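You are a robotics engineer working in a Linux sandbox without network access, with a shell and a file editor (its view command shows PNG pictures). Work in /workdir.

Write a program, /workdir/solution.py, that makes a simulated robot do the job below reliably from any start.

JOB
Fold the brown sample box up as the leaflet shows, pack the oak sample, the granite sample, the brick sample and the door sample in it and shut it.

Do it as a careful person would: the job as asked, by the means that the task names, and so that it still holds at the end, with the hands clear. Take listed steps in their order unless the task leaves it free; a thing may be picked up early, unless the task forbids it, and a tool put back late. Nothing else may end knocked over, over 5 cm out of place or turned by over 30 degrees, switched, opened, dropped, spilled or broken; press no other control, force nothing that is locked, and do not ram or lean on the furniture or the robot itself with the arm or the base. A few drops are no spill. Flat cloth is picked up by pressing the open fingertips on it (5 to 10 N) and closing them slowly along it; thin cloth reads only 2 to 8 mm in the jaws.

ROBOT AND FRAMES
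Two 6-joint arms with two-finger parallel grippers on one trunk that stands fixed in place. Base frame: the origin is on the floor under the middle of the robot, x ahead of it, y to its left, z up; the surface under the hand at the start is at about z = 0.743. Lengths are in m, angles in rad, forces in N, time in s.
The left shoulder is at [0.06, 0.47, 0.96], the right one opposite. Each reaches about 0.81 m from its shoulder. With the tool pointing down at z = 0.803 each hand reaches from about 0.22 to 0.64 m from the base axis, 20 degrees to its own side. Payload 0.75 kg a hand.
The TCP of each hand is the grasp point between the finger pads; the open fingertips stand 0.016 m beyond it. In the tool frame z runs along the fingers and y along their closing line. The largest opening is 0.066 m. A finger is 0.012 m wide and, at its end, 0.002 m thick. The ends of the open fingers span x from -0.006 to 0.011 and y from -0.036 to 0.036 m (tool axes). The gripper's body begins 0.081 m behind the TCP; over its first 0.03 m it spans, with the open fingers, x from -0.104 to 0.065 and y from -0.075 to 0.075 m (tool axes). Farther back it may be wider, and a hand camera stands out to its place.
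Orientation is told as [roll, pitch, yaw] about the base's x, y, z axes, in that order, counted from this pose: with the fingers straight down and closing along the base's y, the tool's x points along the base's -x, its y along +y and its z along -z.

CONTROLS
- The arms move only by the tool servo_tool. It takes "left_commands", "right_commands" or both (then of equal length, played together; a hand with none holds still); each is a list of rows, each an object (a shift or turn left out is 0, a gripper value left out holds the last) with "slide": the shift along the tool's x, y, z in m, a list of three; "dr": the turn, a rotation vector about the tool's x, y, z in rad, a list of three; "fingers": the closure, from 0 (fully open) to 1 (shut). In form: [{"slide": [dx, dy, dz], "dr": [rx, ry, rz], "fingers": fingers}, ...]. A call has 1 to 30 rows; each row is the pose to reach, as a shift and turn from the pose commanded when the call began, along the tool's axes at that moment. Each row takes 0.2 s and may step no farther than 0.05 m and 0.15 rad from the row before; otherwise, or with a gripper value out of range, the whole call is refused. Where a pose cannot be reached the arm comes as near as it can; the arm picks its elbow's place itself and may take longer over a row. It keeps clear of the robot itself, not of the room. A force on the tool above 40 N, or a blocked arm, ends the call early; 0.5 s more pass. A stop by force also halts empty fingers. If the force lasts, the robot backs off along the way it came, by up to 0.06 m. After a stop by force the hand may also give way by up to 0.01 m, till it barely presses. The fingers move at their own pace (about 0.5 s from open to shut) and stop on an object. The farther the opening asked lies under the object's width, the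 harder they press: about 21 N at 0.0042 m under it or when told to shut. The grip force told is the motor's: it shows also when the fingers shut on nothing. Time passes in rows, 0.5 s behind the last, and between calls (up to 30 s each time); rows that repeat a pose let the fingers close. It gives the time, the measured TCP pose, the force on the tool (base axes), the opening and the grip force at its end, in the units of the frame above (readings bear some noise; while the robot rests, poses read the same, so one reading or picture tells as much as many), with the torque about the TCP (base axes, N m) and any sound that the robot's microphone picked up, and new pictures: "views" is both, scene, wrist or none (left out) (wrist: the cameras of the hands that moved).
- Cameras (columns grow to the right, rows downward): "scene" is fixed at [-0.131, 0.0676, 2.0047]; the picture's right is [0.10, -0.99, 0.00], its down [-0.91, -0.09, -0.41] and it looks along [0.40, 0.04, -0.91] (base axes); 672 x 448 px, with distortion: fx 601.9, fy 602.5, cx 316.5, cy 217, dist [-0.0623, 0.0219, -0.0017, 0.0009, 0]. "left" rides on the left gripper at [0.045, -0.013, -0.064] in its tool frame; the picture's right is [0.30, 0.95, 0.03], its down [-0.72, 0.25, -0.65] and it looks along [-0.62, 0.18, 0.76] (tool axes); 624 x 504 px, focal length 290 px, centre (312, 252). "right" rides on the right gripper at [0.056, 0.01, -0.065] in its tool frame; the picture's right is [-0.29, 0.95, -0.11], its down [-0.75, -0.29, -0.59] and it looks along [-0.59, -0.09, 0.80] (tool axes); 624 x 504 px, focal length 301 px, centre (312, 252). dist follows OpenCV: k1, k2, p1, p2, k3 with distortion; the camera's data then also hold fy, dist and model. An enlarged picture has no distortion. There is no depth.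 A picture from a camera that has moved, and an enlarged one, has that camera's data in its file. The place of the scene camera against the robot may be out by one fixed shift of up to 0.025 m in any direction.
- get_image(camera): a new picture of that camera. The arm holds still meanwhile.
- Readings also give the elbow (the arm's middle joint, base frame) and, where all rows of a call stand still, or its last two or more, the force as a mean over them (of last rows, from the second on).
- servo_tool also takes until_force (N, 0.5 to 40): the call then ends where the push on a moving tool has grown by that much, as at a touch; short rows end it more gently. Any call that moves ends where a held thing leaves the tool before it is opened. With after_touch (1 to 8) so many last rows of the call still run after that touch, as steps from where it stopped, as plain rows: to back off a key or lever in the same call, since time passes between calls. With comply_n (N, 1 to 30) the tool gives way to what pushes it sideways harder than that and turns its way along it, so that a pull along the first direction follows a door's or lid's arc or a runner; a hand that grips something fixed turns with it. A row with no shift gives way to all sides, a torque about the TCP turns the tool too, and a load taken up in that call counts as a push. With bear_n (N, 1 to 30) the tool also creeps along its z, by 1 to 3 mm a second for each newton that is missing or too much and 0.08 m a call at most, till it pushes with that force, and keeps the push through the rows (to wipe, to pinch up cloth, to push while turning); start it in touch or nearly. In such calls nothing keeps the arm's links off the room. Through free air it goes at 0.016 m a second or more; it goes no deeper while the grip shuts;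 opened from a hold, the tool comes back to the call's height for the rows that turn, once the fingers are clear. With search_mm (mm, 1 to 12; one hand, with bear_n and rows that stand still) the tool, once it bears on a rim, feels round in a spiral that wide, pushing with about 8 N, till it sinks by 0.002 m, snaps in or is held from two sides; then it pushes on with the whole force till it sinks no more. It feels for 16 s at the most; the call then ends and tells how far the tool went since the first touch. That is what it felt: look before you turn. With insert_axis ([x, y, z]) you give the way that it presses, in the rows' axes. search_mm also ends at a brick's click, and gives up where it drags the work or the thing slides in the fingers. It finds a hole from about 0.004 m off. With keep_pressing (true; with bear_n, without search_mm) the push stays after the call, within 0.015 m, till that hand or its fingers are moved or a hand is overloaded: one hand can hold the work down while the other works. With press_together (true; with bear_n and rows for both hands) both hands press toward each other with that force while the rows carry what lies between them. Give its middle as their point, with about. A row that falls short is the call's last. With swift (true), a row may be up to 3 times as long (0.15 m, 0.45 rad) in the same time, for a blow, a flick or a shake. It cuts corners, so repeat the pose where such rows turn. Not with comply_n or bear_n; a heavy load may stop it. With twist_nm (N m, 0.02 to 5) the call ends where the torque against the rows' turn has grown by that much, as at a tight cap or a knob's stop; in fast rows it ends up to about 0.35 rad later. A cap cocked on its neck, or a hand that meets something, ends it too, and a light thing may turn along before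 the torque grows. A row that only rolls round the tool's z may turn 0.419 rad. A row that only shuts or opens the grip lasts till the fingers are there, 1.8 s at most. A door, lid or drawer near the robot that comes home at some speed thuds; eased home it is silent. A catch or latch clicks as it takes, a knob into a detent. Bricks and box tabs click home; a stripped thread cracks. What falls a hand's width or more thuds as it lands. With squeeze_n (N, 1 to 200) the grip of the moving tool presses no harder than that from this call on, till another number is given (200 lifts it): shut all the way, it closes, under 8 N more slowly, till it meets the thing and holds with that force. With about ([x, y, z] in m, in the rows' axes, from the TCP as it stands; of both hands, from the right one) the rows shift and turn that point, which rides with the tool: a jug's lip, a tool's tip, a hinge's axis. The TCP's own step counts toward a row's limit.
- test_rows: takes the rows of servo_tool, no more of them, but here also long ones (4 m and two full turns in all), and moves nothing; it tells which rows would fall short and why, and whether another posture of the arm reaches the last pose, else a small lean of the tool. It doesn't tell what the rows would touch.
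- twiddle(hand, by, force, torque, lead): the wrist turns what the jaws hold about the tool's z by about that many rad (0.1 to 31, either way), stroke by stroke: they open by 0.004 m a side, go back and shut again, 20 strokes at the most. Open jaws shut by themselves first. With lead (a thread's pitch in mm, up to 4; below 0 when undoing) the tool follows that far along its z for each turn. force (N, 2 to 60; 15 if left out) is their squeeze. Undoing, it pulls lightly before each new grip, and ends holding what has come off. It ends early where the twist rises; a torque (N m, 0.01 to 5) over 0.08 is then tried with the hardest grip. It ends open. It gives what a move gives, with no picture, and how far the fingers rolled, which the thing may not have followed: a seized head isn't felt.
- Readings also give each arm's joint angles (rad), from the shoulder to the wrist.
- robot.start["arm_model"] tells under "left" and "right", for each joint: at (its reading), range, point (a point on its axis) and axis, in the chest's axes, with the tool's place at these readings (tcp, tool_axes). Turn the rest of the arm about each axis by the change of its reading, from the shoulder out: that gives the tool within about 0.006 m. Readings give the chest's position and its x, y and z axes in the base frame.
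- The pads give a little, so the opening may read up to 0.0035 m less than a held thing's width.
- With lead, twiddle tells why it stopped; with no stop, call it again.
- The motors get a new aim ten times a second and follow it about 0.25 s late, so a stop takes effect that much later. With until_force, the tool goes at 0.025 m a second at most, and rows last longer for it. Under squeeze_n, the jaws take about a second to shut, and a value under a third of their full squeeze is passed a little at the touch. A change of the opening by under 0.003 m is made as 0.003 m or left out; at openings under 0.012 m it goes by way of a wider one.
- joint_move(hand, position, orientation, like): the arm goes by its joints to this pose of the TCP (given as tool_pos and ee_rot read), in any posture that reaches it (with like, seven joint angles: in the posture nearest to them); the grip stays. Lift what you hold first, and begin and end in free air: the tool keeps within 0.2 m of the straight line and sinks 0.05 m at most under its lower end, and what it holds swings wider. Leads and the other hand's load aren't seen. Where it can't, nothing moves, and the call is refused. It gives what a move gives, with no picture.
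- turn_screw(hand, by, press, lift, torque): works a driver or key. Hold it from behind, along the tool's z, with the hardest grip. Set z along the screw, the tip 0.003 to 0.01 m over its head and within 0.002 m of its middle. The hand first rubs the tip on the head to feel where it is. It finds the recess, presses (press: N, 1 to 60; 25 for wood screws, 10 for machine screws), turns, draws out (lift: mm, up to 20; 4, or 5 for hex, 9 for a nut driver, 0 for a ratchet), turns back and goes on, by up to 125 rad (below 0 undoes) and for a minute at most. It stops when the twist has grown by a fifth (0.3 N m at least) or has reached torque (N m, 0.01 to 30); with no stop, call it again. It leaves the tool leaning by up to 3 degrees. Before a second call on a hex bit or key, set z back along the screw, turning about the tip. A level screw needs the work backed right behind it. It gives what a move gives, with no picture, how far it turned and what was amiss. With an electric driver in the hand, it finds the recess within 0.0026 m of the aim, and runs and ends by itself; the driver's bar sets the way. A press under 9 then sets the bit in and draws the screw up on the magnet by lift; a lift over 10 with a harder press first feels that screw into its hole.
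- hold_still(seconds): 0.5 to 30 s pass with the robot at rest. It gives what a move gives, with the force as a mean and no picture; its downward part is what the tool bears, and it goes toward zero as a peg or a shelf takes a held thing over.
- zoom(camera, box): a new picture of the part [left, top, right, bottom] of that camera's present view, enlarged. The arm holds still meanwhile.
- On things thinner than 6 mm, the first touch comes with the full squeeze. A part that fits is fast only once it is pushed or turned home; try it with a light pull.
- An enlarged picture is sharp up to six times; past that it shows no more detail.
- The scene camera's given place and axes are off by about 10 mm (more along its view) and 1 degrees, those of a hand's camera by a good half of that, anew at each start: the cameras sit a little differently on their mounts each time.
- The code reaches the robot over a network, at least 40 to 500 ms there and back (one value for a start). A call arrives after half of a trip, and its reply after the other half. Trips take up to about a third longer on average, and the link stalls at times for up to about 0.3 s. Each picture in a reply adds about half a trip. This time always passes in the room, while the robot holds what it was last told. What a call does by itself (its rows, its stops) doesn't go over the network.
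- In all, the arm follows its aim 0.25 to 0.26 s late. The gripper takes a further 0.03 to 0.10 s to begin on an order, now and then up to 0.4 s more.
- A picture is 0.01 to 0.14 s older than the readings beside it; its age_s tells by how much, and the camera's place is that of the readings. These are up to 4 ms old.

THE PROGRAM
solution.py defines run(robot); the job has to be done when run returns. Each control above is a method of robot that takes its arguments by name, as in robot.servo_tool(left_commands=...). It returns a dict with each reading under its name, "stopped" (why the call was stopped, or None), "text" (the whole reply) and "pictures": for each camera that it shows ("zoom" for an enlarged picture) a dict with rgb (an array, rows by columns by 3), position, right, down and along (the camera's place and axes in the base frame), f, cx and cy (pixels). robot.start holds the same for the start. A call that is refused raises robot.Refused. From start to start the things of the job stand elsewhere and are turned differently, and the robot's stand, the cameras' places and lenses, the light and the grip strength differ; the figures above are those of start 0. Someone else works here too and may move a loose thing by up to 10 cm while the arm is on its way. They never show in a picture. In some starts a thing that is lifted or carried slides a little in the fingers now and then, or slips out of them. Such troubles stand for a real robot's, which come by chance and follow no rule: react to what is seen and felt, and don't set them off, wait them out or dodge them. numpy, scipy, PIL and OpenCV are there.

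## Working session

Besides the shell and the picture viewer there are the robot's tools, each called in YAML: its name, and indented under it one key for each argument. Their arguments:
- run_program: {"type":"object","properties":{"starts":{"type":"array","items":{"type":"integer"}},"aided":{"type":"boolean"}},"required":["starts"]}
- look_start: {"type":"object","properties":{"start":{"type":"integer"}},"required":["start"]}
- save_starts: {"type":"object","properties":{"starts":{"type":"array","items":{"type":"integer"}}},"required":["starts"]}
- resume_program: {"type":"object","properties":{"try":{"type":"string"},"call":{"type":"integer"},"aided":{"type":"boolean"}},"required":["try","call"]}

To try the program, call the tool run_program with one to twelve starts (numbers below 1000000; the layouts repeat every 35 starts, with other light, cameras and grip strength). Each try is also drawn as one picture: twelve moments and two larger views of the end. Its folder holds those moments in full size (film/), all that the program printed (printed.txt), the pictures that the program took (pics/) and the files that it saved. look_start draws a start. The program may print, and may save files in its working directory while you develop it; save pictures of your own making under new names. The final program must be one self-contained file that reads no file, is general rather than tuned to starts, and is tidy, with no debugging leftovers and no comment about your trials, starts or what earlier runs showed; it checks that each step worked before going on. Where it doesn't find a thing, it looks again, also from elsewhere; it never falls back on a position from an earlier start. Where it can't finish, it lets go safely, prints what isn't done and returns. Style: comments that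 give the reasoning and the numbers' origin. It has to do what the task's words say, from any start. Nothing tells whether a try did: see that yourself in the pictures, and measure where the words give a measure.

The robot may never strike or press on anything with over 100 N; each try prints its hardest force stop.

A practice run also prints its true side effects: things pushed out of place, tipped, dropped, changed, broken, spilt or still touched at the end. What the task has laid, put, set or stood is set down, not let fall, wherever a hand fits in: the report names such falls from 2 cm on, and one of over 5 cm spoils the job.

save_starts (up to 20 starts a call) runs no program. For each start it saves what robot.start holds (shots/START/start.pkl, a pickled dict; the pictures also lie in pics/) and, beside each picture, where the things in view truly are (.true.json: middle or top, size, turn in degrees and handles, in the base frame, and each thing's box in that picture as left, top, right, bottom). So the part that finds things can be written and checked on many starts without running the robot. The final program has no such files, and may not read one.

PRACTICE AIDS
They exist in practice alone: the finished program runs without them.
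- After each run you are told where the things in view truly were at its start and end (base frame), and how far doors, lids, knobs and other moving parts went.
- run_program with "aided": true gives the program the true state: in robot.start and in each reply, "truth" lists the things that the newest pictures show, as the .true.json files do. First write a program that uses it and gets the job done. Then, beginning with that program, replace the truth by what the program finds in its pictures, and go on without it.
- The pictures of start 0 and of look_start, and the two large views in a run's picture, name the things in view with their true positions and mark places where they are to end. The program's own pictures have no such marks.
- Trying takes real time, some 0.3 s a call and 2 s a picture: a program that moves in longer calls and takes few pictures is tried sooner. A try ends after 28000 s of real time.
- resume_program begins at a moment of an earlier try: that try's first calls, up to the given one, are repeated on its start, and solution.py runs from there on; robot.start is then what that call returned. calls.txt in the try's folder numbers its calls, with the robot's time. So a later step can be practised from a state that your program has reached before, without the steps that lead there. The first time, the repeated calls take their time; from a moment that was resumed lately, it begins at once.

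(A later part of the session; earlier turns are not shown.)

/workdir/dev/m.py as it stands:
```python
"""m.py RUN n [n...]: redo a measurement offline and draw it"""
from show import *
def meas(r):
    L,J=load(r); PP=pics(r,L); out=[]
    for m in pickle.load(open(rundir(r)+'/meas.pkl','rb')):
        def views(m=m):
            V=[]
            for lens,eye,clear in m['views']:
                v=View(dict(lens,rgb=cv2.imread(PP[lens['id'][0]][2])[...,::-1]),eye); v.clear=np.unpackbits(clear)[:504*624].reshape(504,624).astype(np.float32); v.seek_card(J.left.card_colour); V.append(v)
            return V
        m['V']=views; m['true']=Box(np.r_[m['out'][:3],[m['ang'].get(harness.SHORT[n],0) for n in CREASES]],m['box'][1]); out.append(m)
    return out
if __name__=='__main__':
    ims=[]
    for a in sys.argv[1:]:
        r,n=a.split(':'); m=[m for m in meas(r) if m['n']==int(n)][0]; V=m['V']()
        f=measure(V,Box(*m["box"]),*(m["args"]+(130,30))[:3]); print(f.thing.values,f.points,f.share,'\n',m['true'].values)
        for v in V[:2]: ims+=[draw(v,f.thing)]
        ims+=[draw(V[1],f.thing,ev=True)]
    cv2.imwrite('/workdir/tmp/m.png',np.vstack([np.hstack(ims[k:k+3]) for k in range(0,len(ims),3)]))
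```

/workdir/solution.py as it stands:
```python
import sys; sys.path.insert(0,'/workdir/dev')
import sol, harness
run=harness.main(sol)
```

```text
truly, parts that move: brown sample box inner wall turns from 90 (shut) to 0 (open) degrees: -0 at the start, -0.1 to -0 on the way, 0 at the end; brown sample box right side turns from 90 (shut) to 0 (open) degrees: 0 at the start, 0 to 145 on the way, 83.7 at the end; brown sample box wall top turns from 90 (shut) to 0 (open) degrees: -0 at the start, -0 to 0.1 on the way, -0 at the end; brown sample box right front ear turns from 90 (shut) to 0 (open) degrees: -0 at the start, -20.3 to 2.1 on the way, 0.1 at the end; brown sample box right back ear turns from 90 (shut) to 0 (open) degrees: 0 at the start, -20.5 to 0 on the way, -8 at the end; brown sample box front wall turns from 90 (shut) to 0 (open) degrees: -0 at the start, -0.1 to 1 on the way, -0 at the end; brown sample box back wall turns from 90 (shut) to 0 (open) degrees: -0 at the start, -0.9 to 0.8 on the way, 0 at the end; brown sample box right lid wing turns from 90 (shut) to 0 (open) degrees: 0 at the start, 0 to 0.9 on the way, 0.9 at the end
Setback while trying to fold the near side: the near side does not stay folded.
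Setback while trying to fold the near side: the near side does not stay folded.
Setback while trying to fold the near side: the near side does not stay folded.
Setback while trying to fold the near side: the near side does not stay folded.
Setback while trying to fold the near side: the near side does not stay folded.
Setback while trying to fold the near side: the near side does not stay folded.

start 60: the program ran to its end; ended at 2613 s after 977 calls; force stops 1, the hardest at 40 N; side effects: none; picture: runs/083_start60/film.png
truly, at the start (base frame, m): brown sample box middle [0.35, 0.141, 0.749], turned 6.0 degrees; oak sample middle [0.516, -0.226, 0.759], turned 62.0 degrees; brown sample box inside top [0.35, 0.143, 0.75], turned 6.0 degrees; granite sample middle [0.405, -0.29, 0.758], turned -122.0 degrees; brick sample middle [0.568, -0.102, 0.757], turned -88.0 degrees; door sample middle [0.459, -0.12, 0.756], turned -152.0 degrees; brown sample box front wall middle [0.361, 0.032, 0.749], turned to -0.0 degrees (shut 90.0, open 0.0); brown sample box wall top middle [0.364, 0.002, 0.749], turned to -0.0 degrees (shut 90.0, open 0.0); brown sample box inner wall middle [0.367, -0.029, 0.749], turned to -0.0 degrees (shut 90.0, open 0.0); brown sample box left front ear middle [0.237, 0.022, 0.749], turned to -0.0 degrees (shut 90.0, open 0.0); brown sample box left side middle [0.226, 0.129, 0.749], turned to 0.0 degrees (shut 90.0, open 0.0); brown sample box right front ear middle [0.484, 0.046, 0.749], turned to -0.0 degrees (shut 90.0, open 0.0); brown sample box right side middle [0.473, 0.154, 0.749], turned to 0.0 degrees (shut 90.0, open 0.0); brown sample box back wall middle [0.339, 0.25, 0.749], turned to -0.0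 degrees (shut 90.0, open 0.0); brown sample box left back ear middle [0.216, 0.236, 0.749], turned to 0.0 degrees (shut 90.0, open 0.0); brown sample box right back ear middle [0.463, 0.261, 0.749], turned to 0.0 degrees (shut 90.0, open 0.0)
truly, at the end (base frame, m): brown sample box left back ear middle [0.305, 0.315, 0.777], turned to 89.5 degrees (shut 90.0, open 0.0); brown sample box back wall middle [0.369, 0.337, 0.777], turned to 87.8 degrees (shut 90.0, open 0.0); brown sample box lid middle [0.389, 0.264, 0.801], turned to 94.4 degrees (shut 90.0, open 0.0); brown sample box left lid wing middle [0.301, 0.237, 0.78], turned to 91.4 degrees (shut 90.0, open 0.0); brown sample box left side middle [0.298, 0.232, 0.777], turned to 89.7 degrees (shut 90.0, open 0.0); brown sample box right lid wing middle [0.478, 0.286, 0.78], turned to 90.8 degrees (shut 90.0, open 0.0); brown sample box right side middle [0.484, 0.283, 0.777], turned to 89.7 degrees (shut 90.0, open 0.0); brown sample box wall top middle [0.412, 0.182, 0.804], turned to 83.0 degrees (shut 90.0, open 0.0); brown sample box lid flap middle [0.41, 0.19, 0.775], turned to 85.5 degrees (shut 90.0, open 0.0); brown sample box inner wall middle [0.411, 0.185, 0.778], turned to 96.2 degrees (shut 90.0, open 0.0); brown sample box front wall middle [0.413, 0.178, 0.777], turned to 89.5 degrees (shut 90.0, open 0.0); leaflet middle [0.619, 0.289, 0.88], turned -74.0 degrees
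truly, parts that move: brown sample box front wall turns from 90 (shut) to 0 (open) degrees: -0 at the start, -0 to 90.8 on the way, 89.5 at the end; brown sample box wall top turns from 90 (shut) to 0 (open) degrees: -0 at the start, -0 to 97.5 on the way, 83 at the end; brown sample box inner wall turns from 90 (shut) to 0 (open) degrees: -0 at the start, -0 to 110.2 on the way, 96.2 at the end; brown sample box left front ear turns from 90 (shut) to 0 (open) degrees: -0 at the start, -21.4 to 140.6 on the way, 89.6 at the end; brown sample box left side turns from 90 (shut) to 0 (open) degrees: 0 at the start, 0 to 145.5 on the way, 89.7 at the end; brown sample box right front ear turns from 90 (shut) to 0 (open) degrees: -0 at the start, -22.9 to 140.4 on the way, 89.6 at the end; brown sample box right side turns from 90 (shut) to 0 (open) degrees: 0 at the start, 0 to 146 on the way, 89.7 at the end; brown sample box back wall turns from 90 (shut) to 0 (open) degrees: -0 at the start, -2.5 to 90.2 on the way, 87.8 at the end
Setback while trying to fold the near side: stopped in row 5 (left hand): the force on the tool passed its limit at 40 N (the readings are from after the stop); the commanded pose is now the measured one.

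start 63: the program ran to its end; ended at 2720 s after 1015 calls; force stops 1, the hardest at 40 N; side effects: none; picture: runs/083_start63/film.png
truly, at the start (base frame, m): brown sample box middle [0.34, 0.213, 0.749], turned 13.0 degrees; oak sample middle [0.411, -0.035, 0.759], turned 60.0 degrees; brown sample box inside top [0.34, 0.215, 0.75], turned 13.0 degrees; granite sample middle [0.569, 0.099, 0.757], turned 90.0 degrees; brick sample middle [0.605, -0.038, 0.757], turned -9.0 degrees; door sample middle [0.39, -0.158, 0.756], turned -95.0 degrees; brown sample box right side middle [0.461, 0.24, 0.749], turned to 0.0 degrees (shut 90.0, open 0.0); brown sample box right back ear middle [0.437, 0.345, 0.749], turned to 0.0 degrees (shut 90.0, open 0.0); brown sample box back wall middle [0.316, 0.32, 0.749], turned to -0.0 degrees (shut 90.0, open 0.0); brown sample box right front ear middle [0.485, 0.135, 0.749], turned to -0.0 degrees (shut 90.0, open 0.0); brown sample box front wall middle [0.364, 0.107, 0.749], turned to -0.0 degrees (shut 90.0, open 0.0); brown sample box wall top middle [0.371, 0.076, 0.749], turned to -0.0 degrees (shut 90.0, open 0.0); brown sample box inner wall middle [0.377, 0.047, 0.749], turned to -0.0 degrees (shut 90.0, open 0.0); brown sample box left side middle [0.219, 0.186, 0.749], turned to 0.0 degrees (shut 90.0, open 0.0); leaflet middle [0.638, 0.402, 0.88], turned -70.0 degrees; brown sample box right lid wing middle [0.403, 0.449, 0.749], turned to 0.0 degrees (shut 90.0, open 0.0)
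truly, at the end (base frame, m): brown sample box middle [0.402, 0.3, 0.749], turned 15.0 degrees; brown sample box left back ear middle [0.317, 0.358, 0.777], turned to 89.5 degrees (shut 90.0, open 0.0); brown sample box back wall middle [0.38, 0.38, 0.777], turned to 87.8 degrees (shut 90.0, open 0.0); brown sample box lid middle [0.4, 0.307, 0.801], turned to 94.5 degrees (shut 90.0, open 0.0); brown sample box left lid wing middle [0.313, 0.28, 0.779], turned to 92.4 degrees (shut 90.0, open 0.0); brown sample box left side middle [0.309, 0.274, 0.777], turned to 89.7 degrees (shut 90.0, open 0.0); brown sample box wall top middle [0.423, 0.224, 0.805], turned to 81.1 degrees (shut 90.0, open 0.0); brown sample box right side middle [0.496, 0.325, 0.777], turned to 89.7 degrees (shut 90.0, open 0.0); brown sample box lid flap middle [0.421, 0.232, 0.775], turned to 85.3 degrees (shut 90.0, open 0.0); brown sample box inner wall middle [0.422, 0.228, 0.778], turned to 98.1 degrees (shut 90.0, open 0.0); brown sample box front wall middle [0.424, 0.221, 0.777], turned to 89.6 degrees (shut 90.0, open 0.0); leaflet middle [0.638, 0.402, 0.88], turned -70.0 degrees
truly, parts that move: brown sample box right side turns from 90 (shut) to 0 (open) degrees: 0 at the start, 0 to 146.7 on the way, 89.7 at the end; brown sample box right back ear turns from 90 (shut) to 0 (open) degrees: 0 at the start, -25.2 to 148.6 on the way, 89.5 at the end; brown sample box back wall turns from 90 (shut) to 0 (open) degrees: -0 at the start, -42.5 to 90.2 on the way, 87.8 at the end; brown sample box right front ear turns from 90 (shut) to 0 (open) degrees: -0 at the start, -24.9 to 141 on the way, 89.6 at the end; brown sample box front wall turns from 90 (shut) to 0 (open) degrees: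 -0 at the start, -0.3 to 90.6 on the way, 89.6 at the end; brown sample box wall top turns from 90 (shut) to 0 (open) degrees: -0 at the start, -0 to 97.5 on the way, 81.1 at the end; brown sample box inner wall turns from 90 (shut) to 0 (open) degrees: -0 at the start, -0 to 108.5 on the way, 98.1 at the end; brown sample box left side turns from 90 (shut) to 0 (open) degrees: 0 at the start, 0 to 144 on the way, 89.7 at the end
Setback while trying to fold the near side: stopped in row 1 (left hand): the force on the tool passed its limit at 40 N (the readings are from after the stop); the commanded pose is now the measured one.

start 62: the program ran to its end; ended at 2736 s after 991 calls; force stops 0; side effects: none; picture: runs/083_start62/film.png
truly, at the start (base frame, m): brown sample box middle [0.373, 0.164, 0.733], turned 32.0 degrees; oak sample middle [0.368, -0.169, 0.743], turned -42.0 degrees; brown sample box inside top [0.372, 0.165, 0.734], turned 32.0 degrees; granite sample middle [0.54, -0.174, 0.741], turned -141.0 degrees; brick sample middle [0.28, -0.088, 0.741], turned -79.0 degrees; door sample middle [0.51, -0.03, 0.74], turned 177.0 degrees; brown sample box left front ear middle [0.325, 0.007, 0.733], turned to -0.0 degrees (shut 90.0, open 0.0); brown sample box left side middle [0.267, 0.098, 0.733], turned to 0.0 degrees (shut 90.0, open 0.0); brown sample box back wall middle [0.315, 0.256, 0.733], turned to -0.0 degrees (shut 90.0, open 0.0); brown sample box left back ear middle [0.211, 0.189, 0.733], turned to 0.0 degrees (shut 90.0, open 0.0); brown sample box front wall middle [0.431, 0.071, 0.733], turned to -0.0 degrees (shut 90.0, open 0.0); brown sample box inner wall middle [0.463, 0.019, 0.733], turned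 to -0.0 degrees (shut 90.0, open 0.0); brown sample box wall top middle [0.447, 0.045, 0.733], turned to -0.0 degrees (shut 90.0, open 0.0); brown sample box right side middle [0.478, 0.23, 0.733], turned to 0.0 degrees (shut 90.0, open 0.0); brown sample box right back ear middle [0.421, 0.321, 0.733], turned to 0.0 degrees (shut 90.0, open 0.0); brown sample box lid middle [0.26, 0.344, 0.733], turned to -0.0 degrees (shut 90.0, open 0.0)
truly, at the end (base frame, m): brown sample box middle [0.395, 0.286, 0.733], turned 14.0 degrees; brown sample box left back ear middle [0.311, 0.345, 0.76], turned to 90.0 degrees (shut 90.0, open 0.0); brown sample box back wall middle [0.375, 0.366, 0.76], turned to 88.1 degrees (shut 90.0, open 0.0); brown sample box lid middle [0.393, 0.293, 0.784], turned to 94.3 degrees (shut 90.0, open 0.0); brown sample box left lid wing middle [0.307, 0.268, 0.763], turned to 95.7 degrees (shut 90.0, open 0.0); brown sample box left side middle [0.301, 0.262, 0.76], turned to 89.7 degrees (shut 90.0, open 0.0); brown sample box wall top middle [0.415, 0.21, 0.788], turned to 82.8 degrees (shut 90.0, open 0.0); brown sample box right side middle [0.489, 0.31, 0.76], turned to 89.7 degrees (shut 90.0, open 0.0); brown sample box lid flap middle [0.412, 0.218, 0.758], turned to 85.6 degrees (shut 90.0, open 0.0); brown sample box inner wall middle [0.414, 0.213, 0.761], turned to 96.4 degrees (shut 90.0, open 0.0); brown sample box front wall middle [0.415, 0.207, 0.76], turned to 89.5 degrees (shut 90.0, open 0.0); air scrubber switch middle [0.436, -0.414, 0.603], turned to -0.0 degrees (shut 0.0, open 50.0)
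truly, parts that move: brown sample box left front ear turns from 90 (shut) to 0 (open) degrees: -0 at the start, -21.9 to 141 on the way, 89.6 at the end; brown sample box left side turns from 90 (shut) to 0 (open) degrees: 0 at the start, 0 to 145.7 on the way, 89.7 at the end; brown sample box back wall turns from 90 (shut) to 0 (open) degrees: -0 at the start, -2 to 90.6 on the way, 88.1 at the end; brown sample box left back ear turns from 90 (shut) to 0 (open) degrees: 0 at the start, -22.2 to 150.5 on the way, 90 at the end; brown sample box front wall turns from 90 (shut) to 0 (open) degrees: -0 at the start, -0.1 to 91.4 on the way, 89.5 at the end; brown sample box inner wall turns from 90 (shut) to 0 (open) degrees: -0 at the start, -0 to 108.4 on the way, 96.4 at the end; brown sample box wall top turns from 90 (shut) to 0 (open) degrees: -0 at the start, -0 to 97.5 on the way, 82.8 at the end; brown sample box right side turns from 90 (shut) to 0 (open) degrees: 0 at the start, 0 to 145.3 on the way, 89.7 at the end
Setback while trying to fold the near wing: the fingers have not got hold of the card.
Setback while trying to pack sample 2 of 4: stopped in row 6 (left hand): the held thing left the tool; the commanded pose is now the measured one.

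start 55: the program ran to its end; ended at 2379 s after 896 calls; force stops 0; side effects: none; picture: runs/083_start55/film.png
truly, at the start (base frame, m): brown sample box middle [0.416, 0.276, 0.748], turned -6.0 degrees; oak sample middle [0.59, -0.184, 0.758], turned 87.0 degrees; brown sample box inside top [0.416, 0.277, 0.75], turned -6.0 degrees; granite sample middle [0.553, 0.031, 0.757], turned -20.0 degrees; brick sample middle [0.358, -0.066, 0.757], turned -27.0 degrees; door sample middle [0.411, 0.03, 0.756], turned -19.0 degrees; brown sample box front wall middle [0.405, 0.167, 0.748], turned to -0.0 degrees (shut 90.0, open 0.0); brown sample box left front ear middle [0.282, 0.181, 0.748], turned to -0.0 degrees (shut 90.0, open 0.0); brown sample box left side middle [0.292, 0.288, 0.748], turned to 0.0 degrees (shut 90.0, open 0.0); brown sample box wall top middle [0.402, 0.136, 0.748], turned to -0.0 degrees (shut 90.0, open 0.0); brown sample box inner wall middle [0.399, 0.106, 0.748], turned to -0.0 degrees (shut 90.0, open 0.0); brown sample box back wall middle [0.427, 0.384, 0.748], turned to -0.0 degrees (shut 90.0, open 0.0); brown sample box left back ear middle [0.303, 0.395, 0.748], turned to 0.0 degrees (shut 90.0, open 0.0); brown sample box right front ear middle [0.529, 0.156, 0.748], turned to -0.0 degrees (shut 90.0, open 0.0); brown sample box right side middle [0.54, 0.263, 0.748], turned to 0.0 degrees (shut 90.0, open 0.0); brown sample box right back ear middle [0.55, 0.37, 0.748], turned to 0.0 degrees (shut 90.0, open 0.0)
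truly, at the end (base frame, m): brown sample box left lid wing middle [0.337, 0.259, 0.779], turned to 93.9 degrees (shut 90.0, open 0.0); brown sample box left side middle [0.33, 0.255, 0.776], turned to 89.7 degrees (shut 90.0, open 0.0); brown sample box back wall middle [0.438, 0.323, 0.776], turned to 87.9 degrees (shut 90.0, open 0.0); brown sample box lid middle [0.427, 0.248, 0.8], turned to 94.4 degrees (shut 90.0, open 0.0); brown sample box wall top middle [0.415, 0.164, 0.804], turned to 81.8 degrees (shut 90.0, open 0.0); brown sample box lid flap middle [0.416, 0.172, 0.774], turned to 85.4 degrees (shut 90.0, open 0.0); brown sample box inner wall middle [0.416, 0.168, 0.777], turned to 97.4 degrees (shut 90.0, open 0.0); brown sample box right lid wing middle [0.514, 0.233, 0.779], turned to 99.6 degrees (shut 90.0, open 0.0); brown sample box front wall middle [0.415, 0.16, 0.776], turned to 89.5 degrees (shut 90.0, open 0.0); brown sample box right side middle [0.522, 0.228, 0.776], turned to 89.7 degrees (shut 90.0, open 0.0); air scrubber switch middle [0.443, -0.36, 0.619], turned to -0.0 degrees (shut 0.0, open 50.0)
truly, parts that move: brown sample box front wall turns from 90 (shut) to 0 (open) degrees: -0 at the start, -0.1 to 90.7 on the way, 89.5 at the end; brown sample box left front ear turns from 90 (shut) to 0 (open) degrees: -0 at the start, -20 to 140.6 on the way, 89.6 at the end; brown sample box left side turns from 90 (shut) to 0 (open) degrees: 0 at the start, 0 to 144.9 on the way, 89.7 at the end; brown sample box wall top turns from 90 (shut) to 0 (open) degrees: -0 at the start, -0 to 97.4 on the way, 81.8 at the end; brown sample box inner wall turns from 90 (shut) to 0 (open) degrees: -0 at the start, -0 to 110.2 on the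 way, 97.4 at the end; brown sample box back wall turns from 90 (shut) to 0 (open) degrees: -0 at the start, -2 to 90.6 on the way, 87.9 at the end; brown sample box left back ear turns from 90 (shut) to 0 (open) degrees: 0 at the start, -20.2 to 149.2 on the way, 89.5 at the end; brown sample box right front ear turns from 90 (shut) to 0 (open) degrees: -0 at the start, -20.4 to 140.2 on the way, 89.6 at the end
Setback while trying to pack sample 2 of 4: stopped in row 5 (left hand): the held thing left the tool; the commanded pose is now the measured one.

start 48: the program ran to its end; ended at 2526 s after 932 calls; force stops 1, the hardest at 40 N; side effects: none; picture: runs/083_start48/film.png
truly, at the start (base frame, m): brown sample box middle [0.398, 0.283, 0.744], turned -17.0 degrees; oak sample middle [0.333, -0.115, 0.755], turned 141.0 degrees; brown sample box inside top [0.399, 0.285, 0.746], turned -17.0 degrees; granite sample middle [0.502, 0.044, 0.753], turned 172.0 degrees; brick sample middle [0.421, -0.004, 0.754], turned -84.0 degrees; door sample middle [0.515, -0.054, 0.752], turned 80.0 degrees; brown sample box left side middle [0.28, 0.319, 0.744], turned to 0.0 degrees (shut 90.0, open 0.0); brown sample box front wall middle [0.366, 0.178, 0.744], turned to -0.0 degrees (shut 90.0, open 0.0); brown sample box left front ear middle [0.248, 0.217, 0.744], turned to -0.0 degrees (shut 90.0, open 0.0); brown sample box wall top middle [0.357, 0.149, 0.744], turned to -0.0 degrees (shut 90.0, open 0.0); brown sample box inner wall middle [0.348, 0.12, 0.744], turned to -0.0 degrees (shut 90.0, open 0.0); brown sample box left back ear middle [0.311, 0.422, 0.744], turned to 0.0 degrees (shut 90.0, open 0.0); brown sample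 box back wall middle [0.43, 0.387, 0.744], turned to -0.0 degrees (shut 90.0, open 0.0); brown sample box right side middle [0.517, 0.246, 0.744], turned to 0.0 degrees (shut 90.0, open 0.0); brown sample box right front ear middle [0.485, 0.144, 0.744], turned to -0.0 degrees (shut 90.0, open 0.0); brown sample box right back ear middle [0.548, 0.349, 0.744], turned to 0.0 degrees (shut 90.0, open 0.0)
truly, at the end (base frame, m): brown sample box middle [0.399, 0.282, 0.744], turned 16.0 degrees; brown sample box left back ear middle [0.313, 0.338, 0.772], turned to 89.5 degrees (shut 90.0, open 0.0); brown sample box back wall middle [0.377, 0.361, 0.772], turned to 87.9 degrees (shut 90.0, open 0.0); brown sample box lid middle [0.397, 0.288, 0.796], turned to 94.6 degrees (shut 90.0, open 0.0); brown sample box left lid wing middle [0.311, 0.261, 0.775], turned to 93.1 degrees (shut 90.0, open 0.0); brown sample box left side middle [0.306, 0.255, 0.772], turned to 89.7 degrees (shut 90.0, open 0.0); brown sample box right side middle [0.492, 0.308, 0.772], turned to 89.7 degrees (shut 90.0, open 0.0); brown sample box wall top middle [0.421, 0.206, 0.8], turned to 83.3 degrees (shut 90.0, open 0.0); brown sample box left front ear middle [0.356, 0.188, 0.772], turned to 89.6 degrees (shut 90.0, open 0.0); brown sample box lid flap middle [0.419, 0.214, 0.77], turned to 85.2 degrees (shut 90.0, open 0.0); brown sample box inner wall middle [0.42, 0.21, 0.773], turned to 95.9 degrees (shut 90.0, open 0.0); brown sample box front wall middle [0.422, 0.203, 0.772], turned to 89.5 degrees (shut 90.0, open 0.0); air scrubber switch middle [0.529, -0.301, 0.615], turned to -0.0 degrees (shut 0.0, open 50.0)
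truly, parts that move: brown sample box left side turns from 90 (shut) to 0 (open) degrees: 0 at the start, 0 to 145.2 on the way, 89.7 at the end; brown sample box front wall turns from 90 (shut) to 0 (open) degrees: -0 at the start, -0.1 to 91.1 on the way, 89.5 at the end; brown sample box left front ear turns from 90 (shut) to 0 (open) degrees: -0 at the start, -20.6 to 141.2 on the way, 89.6 at the end; brown sample box wall top turns from 90 (shut) to 0 (open) degrees: -0 at the start, -0 to 97.5 on the way, 83.3 at the end; brown sample box inner wall turns from 90 (shut) to 0 (open) degrees: -0 at the start, -0 to 107.4 on the way, 95.9 at the end; brown sample box left back ear turns from 90 (shut) to 0 (open) degrees: 0 at the start, -20.9 to 147.5 on the way, 89.5 at the end; brown sample box back wall turns from 90 (shut) to 0 (open) degrees: -0 at the start, -2 to 90.7 on the way, 87.9 at the end; brown sample box right side turns from 90 (shut) to 0 (open) degrees: 0 at the start, 0 to 146.4 on the way, 89.7 at the end
Setback while trying to pack sample 3 of 4: stopped in row 2 (left hand): the force on the tool passed its limit at 40 N (the readings are from after the stop); the commanded pose is now the measured one.
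Setback while trying to pack sample 4 of 4: the fingers have not got hold of a sample.

start 54: the program ran to its end; ended at 2350 s after 883 calls; force stops 0; side effects: none; picture: runs/083_start54/film.png
truly, at the start (base frame, m): brown sample box middle [0.381, 0.346, 0.74], turned 7.0 degrees; oak sample middle [0.492, -0.037, 0.749], turned -142.0 degrees; brown sample box inside top [0.381, 0.348, 0.742], turned 7.0 degrees; granite sample middle [0.504, -0.137, 0.749], turned -104.0 degrees; brick sample middle [0.277, 0.031, 0.749], turned 89.0 degrees; door sample middle [0.375, 0.027, 0.747], turned 142.0 degrees; brown sample box front wall middle [0.393, 0.238, 0.74], turned to -0.0 degrees (shut 90.0, open 0.0); brown sample box wall top middle [0.397, 0.207, 0.74], turned to -0.0 degrees (shut 90.0, open 0.0); brown sample box inner wall middle [0.401, 0.177, 0.74], turned to -0.0 degrees (shut 90.0, open 0.0); brown sample box left front ear middle [0.27, 0.225, 0.74], turned to -0.0 degrees (shut 90.0, open 0.0); brown sample box left side middle [0.257, 0.332, 0.74], turned to 0.0 degrees (shut 90.0, open 0.0); brown sample box right front ear middle [0.516, 0.254, 0.74], turned to -0.0 degrees (shut 90.0, open 0.0); brown sample box right side middle [0.504, 0.361, 0.74], turned to -0.0 degrees (shut 90.0, open 0.0); brown sample box back wall middle [0.368, 0.455, 0.74], turned to -0.0 degrees (shut 90.0, open 0.0); brown sample box left back ear middle [0.245, 0.439, 0.74], turned to 0.0 degrees (shut 90.0, open 0.0); brown sample box right back ear middle [0.492, 0.468, 0.74], turned to 0.0 degrees (shut 90.0, open 0.0)
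truly, at the end (base frame, m): brown sample box left lid wing middle [0.341, 0.284, 0.771], turned to 91.4 degrees (shut 90.0, open 0.0); brown sample box left side middle [0.335, 0.281, 0.768], turned to 89.7 degrees (shut 90.0, open 0.0); brown sample box back wall middle [0.45, 0.335, 0.768], turned to 87.9 degrees (shut 90.0, open 0.0); brown sample box lid middle [0.43, 0.262, 0.792], turned to 94.6 degrees (shut 90.0, open 0.0); brown sample box wall top middle [0.407, 0.179, 0.796], turned to 81.4 degrees (shut 90.0, open 0.0); brown sample box lid flap middle [0.409, 0.187, 0.766], turned to 85.3 degrees (shut 90.0, open 0.0); brown sample box inner wall middle [0.408, 0.183, 0.769], turned to 97.8 degrees (shut 90.0, open 0.0); brown sample box front wall middle [0.406, 0.176, 0.768], turned to 89.6 degrees (shut 90.0, open 0.0); brown sample box right lid wing middle [0.514, 0.236, 0.771], turned to 99.6 degrees (shut 90.0, open 0.0); brown sample box right side middle [0.521, 0.229, 0.768], turned to 89.7 degrees (shut 90.0, open 0.0); air scrubber switch middle [0.389, -0.351, 0.611], turned to -0.0 degrees (shut 0.0, open 50.0)
truly, parts that move: brown sample box front wall turns from 90 (shut) to 0 (open) degrees: -0 at the start, -0 to 90.5 on the way, 89.6 at the end; brown sample box wall top turns from 90 (shut) to 0 (open) degrees: -0 at the start, -0.3 to 98.2 on the way, 81.4 at the end; brown sample box inner wall turns from 90 (shut) to 0 (open) degrees: -0 at the start, -0.4 to 108.4 on the way, 97.8 at the end; brown sample box left front ear turns from 90 (shut) to 0 (open) degrees: -0 at the start, -22.5 to 140.5 on the way, 89.6 at the end; brown sample box left side turns from 90 (shut) to 0 (open) degrees: 0 at the start, 0 to 145.9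 on the way, 89.7 at the end; brown sample box right front ear turns from 90 (shut) to 0 (open) degrees: -0 at the start, -26 to 141.3 on the way, 89.6 at the end; brown sample box right side turns from 90 (shut) to 0 (open) degrees: -0 at the start, -0 to 147.1 on the way, 89.7 at the end; brown sample box back wall turns from 90 (shut) to 0 (open) degrees: -0 at the start, -2 to 90.5 on the way, 87.9 at the end

start 70: the program ran to its end; ended at 2420 s after 993 calls; force stops 0; side effects: none; picture: runs/083_start70/film.png
truly, at the start (base frame, m): brown sample box middle [0.335, 0.189, 0.745], turned 25.0 degrees; oak sample middle [0.542, -0.071, 0.755], turned 105.0 degrees; brown sample box inside top [0.335, 0.191, 0.746], turned 25.0 degrees; granite sample middle [0.396, -0.039, 0.754], turned -169.0 degrees; brick sample middle [0.283, -0.191, 0.753], turned 15.0 degrees; door sample middle [0.421, -0.134, 0.753], turned 32.0 degrees; brown sample box left front ear middle [0.268, 0.039, 0.745], turned to -0.0 degrees (shut 90.0, open 0.0); brown sample box left side middle [0.223, 0.137, 0.745], turned to 0.0 degrees (shut 90.0, open 0.0); brown sample box front wall middle [0.382, 0.09, 0.745], turned to -0.0 degrees (shut 90.0, open 0.0); brown sample box wall top middle [0.395, 0.062, 0.745], turned to -0.0 degrees (shut 90.0, open 0.0); brown sample box inner wall middle [0.407, 0.035, 0.745], turned to -0.0 degrees (shut 90.0, open 0.0); brown sample box left back ear middle [0.177, 0.234, 0.745], turned to 0.0 degrees (shut 90.0, open 0.0); brown sample box back wall middle [0.289, 0.288, 0.745], turned to -0.0 degrees (shut 90.0, open 0.0); brown sample box right front ear middle [0.493, 0.144, 0.745], turned to -0.0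 degrees (shut 90.0, open 0.0); brown sample box right side middle [0.448, 0.242, 0.745], turned to 0.0 degrees (shut 90.0, open 0.0); brown sample box left lid wing middle [0.141, 0.338, 0.745], turned to 0.0 degrees (shut 90.0, open 0.0)
truly, at the end (base frame, m): brown sample box middle [0.378, 0.265, 0.745], turned 15.0 degrees; brown sample box left back ear middle [0.293, 0.323, 0.772], turned to 89.5 degrees (shut 90.0, open 0.0); brown sample box back wall middle [0.357, 0.345, 0.772], turned to 87.8 degrees (shut 90.0, open 0.0); brown sample box lid middle [0.377, 0.272, 0.797], turned to 94.2 degrees (shut 90.0, open 0.0); brown sample box left lid wing middle [0.289, 0.246, 0.776], turned to 92.5 degrees (shut 90.0, open 0.0); brown sample box left side middle [0.285, 0.24, 0.772], turned to 89.7 degrees (shut 90.0, open 0.0); brown sample box right lid wing middle [0.465, 0.292, 0.776], turned to 94.3 degrees (shut 90.0, open 0.0); brown sample box right side middle [0.472, 0.29, 0.772], turned to 89.7 degrees (shut 90.0, open 0.0); brown sample box wall top middle [0.398, 0.189, 0.8], turned to 81.6 degrees (shut 90.0, open 0.0); brown sample box lid flap middle [0.396, 0.197, 0.771], turned to 85.6 degrees (shut 90.0, open 0.0); brown sample box inner wall middle [0.397, 0.193, 0.774], turned to 97.6 degrees (shut 90.0, open 0.0); brown sample box front wall middle [0.399, 0.186, 0.772], turned to 89.5 degrees (shut 90.0, open 0.0); leaflet middle [0.641, 0.374, 0.876], turned -75.0 degrees; air scrubber switch middle [0.489, -0.359, 0.615], turned to -0.0 degrees (shut 0.0, open 50.0)
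truly, parts that move: brown sample box left front ear turns from 90 (shut) to 0 (open) degrees: -0 at the start, -21.1 to 141.2 on the way, 89.6 at the end; brown sample box left side turns from 90 (shut) to 0 (open) degrees: 0 at the start, 0 to 145.4 on the way, 89.7 at the end; brown sample box front wall turns from 90 (shut) to 0 (open) degrees: -0 at the start, -0 to 90.6 on the way, 89.5 at the end; brown sample box wall top turns from 90 (shut) to 0 (open) degrees: -0 at the start, -0 to 97.6 on the way, 81.6 at the end; brown sample box inner wall turns from 90 (shut) to 0 (open) degrees: -0 at the start, -0 to 107.6 on the way, 97.6 at the end; brown sample box left back ear turns from 90 (shut) to 0 (open) degrees: 0 at the start, -21.3 to 148.8 on the way, 89.5 at the end; brown sample box back wall turns from 90 (shut) to 0 (open) degrees: -0 at the start, -2.9 to 89.7 on the way, 87.8 at the end; brown sample box right front ear turns from 90 (shut) to 0 (open) degrees: -0 at the start, -20.9 to 140.4 on the way, 89.6 at the end

start 73: the program ran to its end; ended at 2546 s after 941 calls; force stops 1, the hardest at 41 N; side effects: none; picture: runs/083_start73/film.png
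truly, at the start (base frame, m): brown sample box middle [0.36, 0.281, 0.749], turned -15.0 degrees; oak sample middle [0.392, -0.166, 0.758], turned -6.0 degrees; brown sample box inside top [0.361, 0.283, 0.75], turned -15.0 degrees; granite sample middle [0.323, -0.034, 0.758], turned 160.0 degrees; brick sample middle [0.256, -0.119, 0.757], turned -26.0 degrees; door sample middle [0.495, 0.021, 0.756], turned -18.0 degrees; brown sample box right side middle [0.48, 0.25, 0.749], turned to 0.0 degrees (shut 90.0, open 0.0); brown sample box right back ear middle [0.508, 0.354, 0.749], turned to 0.0 degrees (shut 90.0, open 0.0); leaflet middle [0.671, 0.286, 0.88], turned -99.0 degrees; brown sample box back wall middle [0.388, 0.387, 0.749], turned to -0.0 degrees (shut 90.0, open 0.0); brown sample box right front ear middle [0.453, 0.146, 0.749], turned to -0.0 degrees (shut 90.0, open 0.0); brown sample box front wall middle [0.333, 0.176, 0.749], turned to -0.0 degrees (shut 90.0, open 0.0); brown sample box wall top middle [0.325, 0.146, 0.749], turned to -0.0 degrees (shut 90.0, open 0.0); brown sample box right lid wing middle [0.525, 0.462, 0.749], turned to 0.0 degrees (shut 90.0, open 0.0); brown sample box lid middle [0.415, 0.488, 0.749], turned to 0.0 degrees (shut 90.0, open 0.0); brown sample box inner wall middle [0.317, 0.117, 0.749], turned to -0.0 degrees (shut 90.0, open 0.0)
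truly, at the end (base frame, m): brown sample box middle [0.366, 0.243, 0.749], turned 16.0 degrees; brown sample box back wall middle [0.343, 0.323, 0.777], turned to 87.9 degrees (shut 90.0, open 0.0); brown sample box left back ear middle [0.279, 0.3, 0.777], turned to 89.5 degrees (shut 90.0, open 0.0); brown sample box lid middle [0.364, 0.25, 0.801], turned to 94.4 degrees (shut 90.0, open 0.0); brown sample box left lid wing middle [0.277, 0.222, 0.779], turned to 93.5 degrees (shut 90.0, open 0.0); brown sample box left side middle [0.273, 0.217, 0.777], turned to 89.7 degrees (shut 90.0, open 0.0); brown sample box right side middle [0.459, 0.27, 0.777], turned to 89.7 degrees (shut 90.0, open 0.0); brown sample box wall top middle [0.387, 0.168, 0.804], turned to 83.2 degrees (shut 90.0, open 0.0); brown sample box lid flap middle [0.385, 0.176, 0.775], turned to 85.4 degrees (shut 90.0, open 0.0); brown sample box inner wall middle [0.386, 0.171, 0.778], turned to 96.0 degrees (shut 90.0, open 0.0); brown sample box left front ear middle [0.323, 0.149, 0.777], turned to 89.6 degrees (shut 90.0, open 0.0); brown sample box front wall middle [0.388, 0.164, 0.777], turned to 89.5 degrees (shut 90.0, open 0.0); air scrubber switch middle [0.439, -0.345, 0.62], turned to -0.0 degrees (shut 0.0, open 50.0); leaflet middle [0.671, 0.286, 0.88], turned -99.0 degrees
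truly, parts that move: brown sample box right side turns from 90 (shut) to 0 (open) degrees: 0 at the start, 0 to 146.7 on the way, 89.7 at the end; brown sample box right back ear turns from 90 (shut) to 0 (open) degrees: 0 at the start, -24.9 to 148 on the way, 89.5 at the end; brown sample box back wall turns from 90 (shut) to 0 (open) degrees: -0 at the start, -2 to 90.4 on the way, 87.9 at the end; brown sample box right front ear turns from 90 (shut) to 0 (open) degrees: -0 at the start, -24.6 to 141.4 on the way, 89.6 at the end; brown sample box front wall turns from 90 (shut) to 0 (open) degrees: -0 at the start, -0.1 to 91.4 on the way, 89.5 at the end; brown sample box wall top turns from 90 (shut) to 0 (open) degrees: -0 at the start, -0 to 97.4 on the way, 83.2 at the end; brown sample box right lid wing turns from 90 (shut) to 0 (open) degrees: 0 at the start, 0 to 166 on the way, 98.6 at the end; brown sample box lid turns from 90 (shut) to 0 (open) degrees: 0 at the start, -1.3 to 94.4 on the way, 94.4 at the end
Setback while trying to fold the far side: stopped in row 17 (left hand): the force on the tool passed its limit at 41 N (the readings are from after the stop); the commanded pose is now the measured one.
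Setback while trying to fold the near wing: the fingers have not got hold of the card.

start 78: the program ran to its end; ended at 2612 s after 927 calls; force stops 0; side effects: none; picture: runs/083_start78/film.png
truly, at the start (base frame, m): brown sample box middle [0.358, 0.203, 0.739], turned -26.0 degrees; oak sample middle [0.433, -0.176, 0.748], turned 143.0 degrees; brown sample box inside top [0.359, 0.205, 0.74], turned -26.0 degrees; granite sample middle [0.426, -0.064, 0.747], turned 55.0 degrees; brick sample middle [0.549, -0.153, 0.747], turned -112.0 degrees; door sample middle [0.259, -0.125, 0.747], turned 76.0 degrees; brown sample box right side middle [0.469, 0.148, 0.739], turned to 0.0 degrees (shut 90.0, open 0.0); brown sample box front wall middle [0.309, 0.106, 0.739], turned to -0.0 degrees (shut 90.0, open 0.0); brown sample box right front ear middle [0.421, 0.052, 0.739], turned to -0.0 degrees (shut 90.0, open 0.0); brown sample box wall top middle [0.295, 0.078, 0.739], turned to -0.0 degrees (shut 90.0, open 0.0); brown sample box inner wall middle [0.282, 0.051, 0.739], turned to -0.0 degrees (shut 90.0, open 0.0); brown sample box back wall middle [0.407, 0.301, 0.739], turned to -0.0 degrees (shut 90.0, open 0.0); brown sample box right back ear middle [0.517, 0.244, 0.739], turned to 0.0 degrees (shut 90.0, open 0.0); brown sample box left side middle [0.247, 0.259, 0.739], turned to 0.0 degrees (shut 90.0, open 0.0); brown sample box left front ear middle [0.199, 0.162, 0.739], turned to -0.0 degrees (shut 90.0, open 0.0); brown sample box left back ear middle [0.295, 0.355, 0.739], turned to 0.0 degrees (shut 90.0, open 0.0)
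truly, at the end (base frame, m): brown sample box middle [0.398, 0.276, 0.739], turned 15.0 degrees; brown sample box left back ear middle [0.313, 0.334, 0.766], turned to 89.8 degrees (shut 90.0, open 0.0); brown sample box back wall middle [0.376, 0.355, 0.766], turned to 87.9 degrees (shut 90.0, open 0.0); brown sample box lid middle [0.396, 0.282, 0.791], turned to 94.5 degrees (shut 90.0, open 0.0); brown sample box left lid wing middle [0.309, 0.256, 0.769], turned to 92.7 degrees (shut 90.0, open 0.0); brown sample box left side middle [0.305, 0.25, 0.766], turned to 89.7 degrees (shut 90.0, open 0.0); brown sample box right side middle [0.491, 0.301, 0.766], turned to 89.7 degrees (shut 90.0, open 0.0); brown sample box wall top middle [0.419, 0.2, 0.794], turned to 83.2 degrees (shut 90.0, open 0.0); brown sample box left front ear middle [0.354, 0.182, 0.766], turned to 89.6 degrees (shut 90.0, open 0.0); brown sample box lid flap middle [0.416, 0.208, 0.764], turned to 85.4 degrees (shut 90.0, open 0.0); brown sample box inner wall middle [0.418, 0.204, 0.768], turned to 96.0 degrees (shut 90.0, open 0.0); brown sample box front wall middle [0.419, 0.197, 0.766], turned to 89.5 degrees (shut 90.0, open 0.0); air scrubber switch middle [0.356, -0.385, 0.61], turned to -0.0 degrees (shut 0.0, open 50.0)
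truly, parts that move: brown sample box right side turns from 90 (shut) to 0 (open) degrees: 0 at the start, 0 to 146.4 on the way, 89.7 at the end; brown sample box front wall turns from 90 (shut) to 0 (open) degrees: -0 at the start, -0.6 to 90.7 on the way, 89.5 at the end; brown sample box right front ear turns from 90 (shut) to 0 (open) degrees: -0 at the start, -23.9 to 140.2 on the way, 89.6 at the end; brown sample box wall top turns from 90 (shut) to 0 (open) degrees: -0 at the start, -0 to 97.7 on the way, 83.2 at the end; brown sample box inner wall turns from 90 (shut) to 0 (open) degrees: -0 at the start, -0 to 108.4 on the way, 96 at the end; brown sample box back wall turns from 90 (shut) to 0 (open) degrees: -0 at the start, -2 to 90.6 on the way, 87.9 at the end; brown sample box right back ear turns from 90 (shut) to 0 (open) degrees: 0 at the start, -24.2 to 148.5 on the way, 89.8 at the end; brown sample box left side turns from 90 (shut) to 0 (open) degrees: 0 at the start, 0 to 144.1 on the way, 89.7 at the end
Setback while trying to pack sample 4 of 4: the fingers have not got hold of a sample.
```

```bash
cd /workdir; cp tmp/sol_080.py solution.py; head -60 runs/083_start75/log.txt | cut -c1-150; grep -c . runs/083_start75/log.txt; tail -qn2 runs/083_*/log.txt | grep -v real | cut -c1-100
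```

```text
0 0s  survey 
17 34s   no sighting
58 160s   leaflet [511. 369.  16.] 5.1
69 182s  clear_workplace 
69 182s   clear  120 175
69 182s    find_samples 
80 215s     sample [351.   19.6   5.6  63.4  39.8  20.4] 163 1.00 True brick d[ 4. -2.] -0 size[62. 40. 20.]
80 215s     sample [422.5 176.   49.4  65.1  44.   20.4] 122 1.00 True door  d[ 4. -2.] -1 size[67. 46. 18.]
80 215s     sample [485.8  -0.3  48.4  69.   48.5  20.5] 92 0.95 True grani d[ 5. -4.] -2 size[70. 49. 19.]
80 215s     sample [226.4 110.5 145.3  69.9  44.1  20.6] 111 1.00 True oak s d[2. 0.] -1 size[68. 44. 23.]
80 215s     sample [761.2 -77.8  18.2  66.8  32.3  20.5] 42 0.72 False -
80 215s     sample [485.9  -0.4  48.3  69.   48.5  20.5] 91 0.94 True grani d[ 5. -4.] -2 size[70. 49. 19.]
80 215s     sample [ 415.1 -386.2  103.5   66.4   44.7   20.5] 14 0.31 False -
80 215s     sample [ 590.1 -256.6   12.6   84.4   51.1   20.6] 47 0.41 False -
81 220s    lay_elsewhere [422. 176.  49.] 
81 220s     take left [422. 176.  49.] [1. 0. 6.]
88 232s     carry left [550. 101. 747.]
93 242s  fold_flap far side 84.5 88 152
93 242s   pry_up far side
93 242s    choose [278. 370.  15.] 0 1 lee 15
120 296s   look 271 369 13.9 (d6,-3,-0 t0) rs=5/5 n194 0.99 F29
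120 296s   pry_up far side
120 296s    choose [271. 369.  14.] 0 1 lee 9
154 345s   look 261 367 13.5 (d6,-3,-1 t0) rs=17/17 n194 0.98 F33
154 345s   bend far side 146.7
154 345s    choose [320. 340.  13.] 0 1 lee 15
154 345s    slide_to [320.  340.   13.5]
167 371s    look 321 340 13.5 (d6,-4,-0 t0) n188 0.98 F25
167 371s    choose [321. 340.  14.] 0 1 lee 16
182 423s   look 320 340 13.0 (d6,-5,-1 t0) rs=87/86 rfe=-9/-8 rbe=-9/-8 n169 0.98 F16
182 423s  fold_flap near side 84.5 88 152
182 423s   pry_up near side
182 423s    choose [395. 300.  24.] 0 1 lee 1
182 423s    slide_to [395. 300.  24.]
184 432s     in_place 0.72
194 454s    look 392 305 23.6 (d5,-2,-0 t0) n455 0.85 F9
194 454s    choose [392. 305.  24.] 0 1 lee 3
227 510s   look 399 306 23.7 (d6,-2,-0 t0) ls=12/12 n453 0.86 F36
227 510s   pry_up near side
227 510s    choose [399. 306.  24.] 0 1 lee -1
257 560s   look 401 307 23.6 (d5,-2,-0 t0) ls=21/22 rfe=-9/-5 n447 0.85 F35
257 560s   bend near side 146.7
257 560s    choose [401. 307.  24.] 0 1 lee -3
257 560s    choose [389. 299.  26.] 0 1 lee 2
257 560s    slide_to [389.3 299.   25.6]
259 571s     in_place 0.67
269 592s    look 389 298 25.5 (d5,-1,-0 t0) n420 0.86 F6
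269 592s    choose [389. 298.  26.] 0 1 lee 2
290 658s   look 390 295 26.1 (d5,-2,0 t0) ls=84/84 lfe=-2/-1 n438 0.84 F8
290 658s   bend near side 150.7
290 658s    choose [365. 300.  24.] 0 1 lee 12
290 658s    slide_to [365. 300.  24.]
292 668s     in_place 0.71
302 690s    look 366 296 24.9 (d5,-2,-0 t0) n411 0.88 F6
302 690s    choose [366. 296.  25.] 0 1 lee 9
323 766s   look 389 312 27.8 (d6,-1,-0 t0) ls=80/82 n414 0.81 F5
323 766s   bend near side 152
323 766s    choose [365. 320.  24.] 0 1 lee 12
323 766s    slide_to [365. 320.  24.]
334 796s    look 366 318 24.5 (d5,-3,-0 t0) ls=84/84 n413 0.87 F6
328
973 2571s  DONE 463 257 -17.5 (d5,-3,-1 t0) l=94/95
932 2526s  DONE 400 277 15.5 (d1,-5,-1 t0) bw=89/88
883 2350s  DONE 422 258 -15.1 (d-6,3,1 t0) l=94/95
896 2378s  DONE 424 237 -8.3 (d-2,-4,-0 t0) bw=89/88 l=94/94
977 2613s  DONE 387 265 15.9 (d-4,8,1 t0) bw=89/88 l=92/94
991 2736s  DONE 399 280 13.9 (d4,-6,-0 t0) bw=89/88
1015 2720s  DONE 399 302 15.4 (d-3,2,0 t0) bw=89/88 l=94/94
1058 2669s  DONE 456 257 -16.7 (d-0,-4,-1 t0) bw=89/88 l=94/94
993 2420s  DONE 383 260 14.5 (d5,-5,-1 t0) bw=89/88 l=94/94
941 2546s  DONE 367 241 15.0 (d1,-2,-1 t0) bw=89/88 l=93/94
1779 5465s  FAILED [('run', 96), ('attempt', 2051)] GiveUp(Setback('the near side does not stay fold
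927 2612s  DONE 397 280 15.5 (d-1,4,0 t0) l=93/94
```

```bash
cd /workdir; sed -n 60,110p runs/083_start75/log.txt | grep -v "slide_to\|in_place" | cut -c1-120; cat dev/t.py; ./py dev/t.py 083_start75 270 323
```

```text
334 796s    look 366 318 24.5 (d5,-3,-0 t0) ls=84/84 n413 0.87 F6
334 796s    choose [366. 318.  25.] 0 1 lee 13
357 874s   look 390 331 26.2 (d6,-1,-1 t0) ls=81/82 n452 0.86 F5
357 874s   bend near side 152
357 874s    choose [365. 340.  24.] 0 1 lee 12
368 906s    look 365 339 23.9 (d6,-2,-0 t0) ls=84/84 n417 0.86 F5
368 906s    choose [365. 339.  24.] 0 1 lee 12
391 984s   look 388 351 25.6 (d7,-1,-0 t0) rfe=-9/-2 n435 0.83 F5
391 984s   bend near side 152
391 984s    choose [365. 340.  24.] 0 1 lee 12
402 1015s    look 365 340 24.4 (d5,-2,-1 t0) rfe=-9/-6 n409 0.86 F5
402 1015s    choose [365. 340.  24.] 0 1 lee 12
425 1094s   look 384 352 26.1 (d5,-2,0 t0) n427 0.84 F6
425 1094s   bend near side 152
425 1094s    choose [365. 340.  24.] 0 1 lee 12
436 1124s    look 367 339 24.4 (d6,-2,-1 t0) n404 0.85 F7
436 1124s    choose [367. 339.  24.] 0 1 lee 14
459 1202s   look 385 351 25.9 (d5,-1,-0 t0) rfe=-9/-4 n428 0.84 F6
459 1202s   SETBACK in fold_flap the near side does not stay folded
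459 1202s  let_go 
464 1213s  look 386 350 25.9 (d6,-2,-0 t0) n414 0.82 F4
464 1213s  fold_flap near side 84.5 88 152
464 1213s   bend near side 146.7
464 1213s    choose [365. 340.  24.] 0 1 lee 12
475 1242s    look 365 343 24.1 (d5,-2,0 t0) rfe=-9/-6 n413 0.86 F8
475 1242s    choose [365. 343.  24.] 0 1 lee 12
496 1302s   look 366 341 24.8 (d6,-2,-0 t0) n416 0.89 F9
496 1302s   bend near side 150.7
496 1302s    choose [366. 341.  25.] 0 1 lee 12
519 1380s   look 386 355 26.1 (d6,-1,0 t0) rfe=-9/-2 n436 0.85 F5
519 1380s   bend near side 152
519 1380s    choose [365. 340.  24.] 0 1 lee 12
530 1413s    look 365 342 24.5 (d5,-1,-1 t0) rfe=-9/-6 n416 0.87 F6
530 1413s    choose [365. 342.  24.] 0 1 lee 12
553 1492s   look 385 349 26.2 (d6,-2,-1 t0) n414 0.81 F7
553 1492s   bend near side 152
553 1492s    choose [365. 340.  24.] 0 1 lee 12
564 1524s    look 367 340 24.2 (d6,-2,0 t0) n414 0.86 F7
564 1524s    choose [367. 340.  24.] 0 1 lee 14
587 1604s   look 389 351 25.2 (d6,-1,-1 t0) rfe=-9/-2 n440 0.83 F5
587 1604s   bend near side 152
587 1604s    choose [365. 340.  24.] 0 1 lee 12
598 1636s    look 369 339 23.6 (d6,-1,-0 t0) rfe=-9/-5 n420 0.86 F4
598 1636s    choose [369. 339.  24.] 0 1 lee 14
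"""t.py RUN a b [side]: hand trace in the box's frame"""
from show import *
r,a,b=sys.argv[1],int(sys.argv[2]),int(sys.argv[3]); side=(sys.argv[4:]+['left'])[0]
L,J=load(r,a); B=inv(J.box.pose); arm=getattr(J,side)
for e in L:
    if a<=e['n']<=b and 'left_opening' in e and e['st'][side][4]:
        arm.reply=e; aim=(B@arm.true(e['st'][side][1]))[:3,3]
        print(e['n'],'aim %d,%d,%d d %.0f,%.0f,%.0f F %.0f,%.0f,%.0f'%(*aim,*((B@arm.at())[:3,3]-aim),*(B[:3,:3]@e[side+'_ft_force'])),'o%.0f g%.0f'%(arm.opening(),e[side+'_grasp_force']))
270 aim -126,0,28 d 1,-3,9 F 0,-0,2 o66 g0
272 aim -126,0,28 d 1,-3,8 F 1,-2,2 o57 g0
273 aim -126,0,28 d -1,1,2 F 0,-1,2 o57 g0
274 aim -126,0,28 d -1,1,2 F 1,-0,2 o57 g0
275 aim -126,0,28 d -1,1,2 F 0,-1,2 o57 g0
276 aim -126,0,28 d -1,2,0 F -1,1,0 o57 g0
277 aim -126,0,28 d -1,2,0 F -1,1,1 o57 g0
278 aim -126,0,28 d -0,2,0 F 0,-1,1 o57 g0
279 aim -126,0,28 d -1,2,0 F 0,-0,1 o57 g0
280 aim -96,0,40 d -8,-1,7 F 1,0,-2 o2 g20
281 aim -96,0,40 d 1,-1,10 F -1,3,1 o2 g19
282 aim -96,0,40 d 1,-1,10 F -2,3,1 o2 g33
283 aim -63,0,23 d -1,-3,6 F -4,4,6 o3 g33
285 aim -95,0,40 d -0,-3,10 F 1,-4,-2 o2 g33
286 aim -93,0,75 d -1,-3,8 F -1,-1,-3 o34 g0
287 aim -36,35,167 d 1,-1,9 F -3,3,-1 o66 g0
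289 aim -160,-2,186 d 1,-4,11 F 1,-5,1 o66 g0
291 aim 97,-2,74 d 0,1,8 F 1,-2,1 o66 g0
293 aim 97,-2,74 d 0,2,7 F 1,0,1 o46 g0
294 aim 96,-2,34 d -0,-0,9 F 0,0,2 o46 g0
295 aim 96,-2,34 d -1,0,7 F 0,-1,4 o2 g33
296 aim 75,9,34 d -0,-2,9 F 4,-4,-2 o2 g33
297 aim 76,9,79 d -1,-1,10 F 1,0,-2 o36 g0
298 aim -57,49,167 d -0,-1,10 F 3,-3,-0 o66 g0
299 aim -57,49,167 d -0,-1,10 F 4,-4,-1 o66 g0
301 aim -180,11,186 d 1,-5,11 F 0,-4,0 o66 g0
303 aim -123,9,65 d 0,-3,9 F 0,-1,1 o66 g0
305 aim -123,9,65 d 0,-3,9 F -0,1,1 o33 g0
306 aim -123,9,65 d -0,3,1 F 1,-1,2 o33 g0
307 aim -123,9,65 d -2,4,-0 F -1,3,1 o33 g0
308 aim -123,9,65 d -2,4,-0 F -1,3,1 o33 g0
309 aim -123,9,65 d -1,3,-0 F -0,1,1 o33 g0
310 aim -123,9,65 d 0,0,1 F -2,4,1 o33 g0
311 aim -118,9,40 d -1,-2,6 F -1,2,-0 o2 g20
312 aim -118,9,40 d -1,-2,6 F -2,3,1 o2 g20
313 aim -118,9,40 d -0,-2,6 F -2,1,0 o2 g33
314 aim -87,8,26 d -0,-3,6 F -3,2,4 o2 g33
316 aim -71,8,21 d -4,-3,9 F 1,-3,3 o25 g0
318 aim -106,9,40 d -0,-3,10 F 1,-4,-2 o21 g0
319 aim -103,9,75 d 0,-3,9 F -0,1,-4 o34 g0
320 aim -57,44,167 d 0,-0,9 F -3,2,0 o66 g0
322 aim -181,6,186 d 1,-4,11 F 1,-4,1 o66 g0
```

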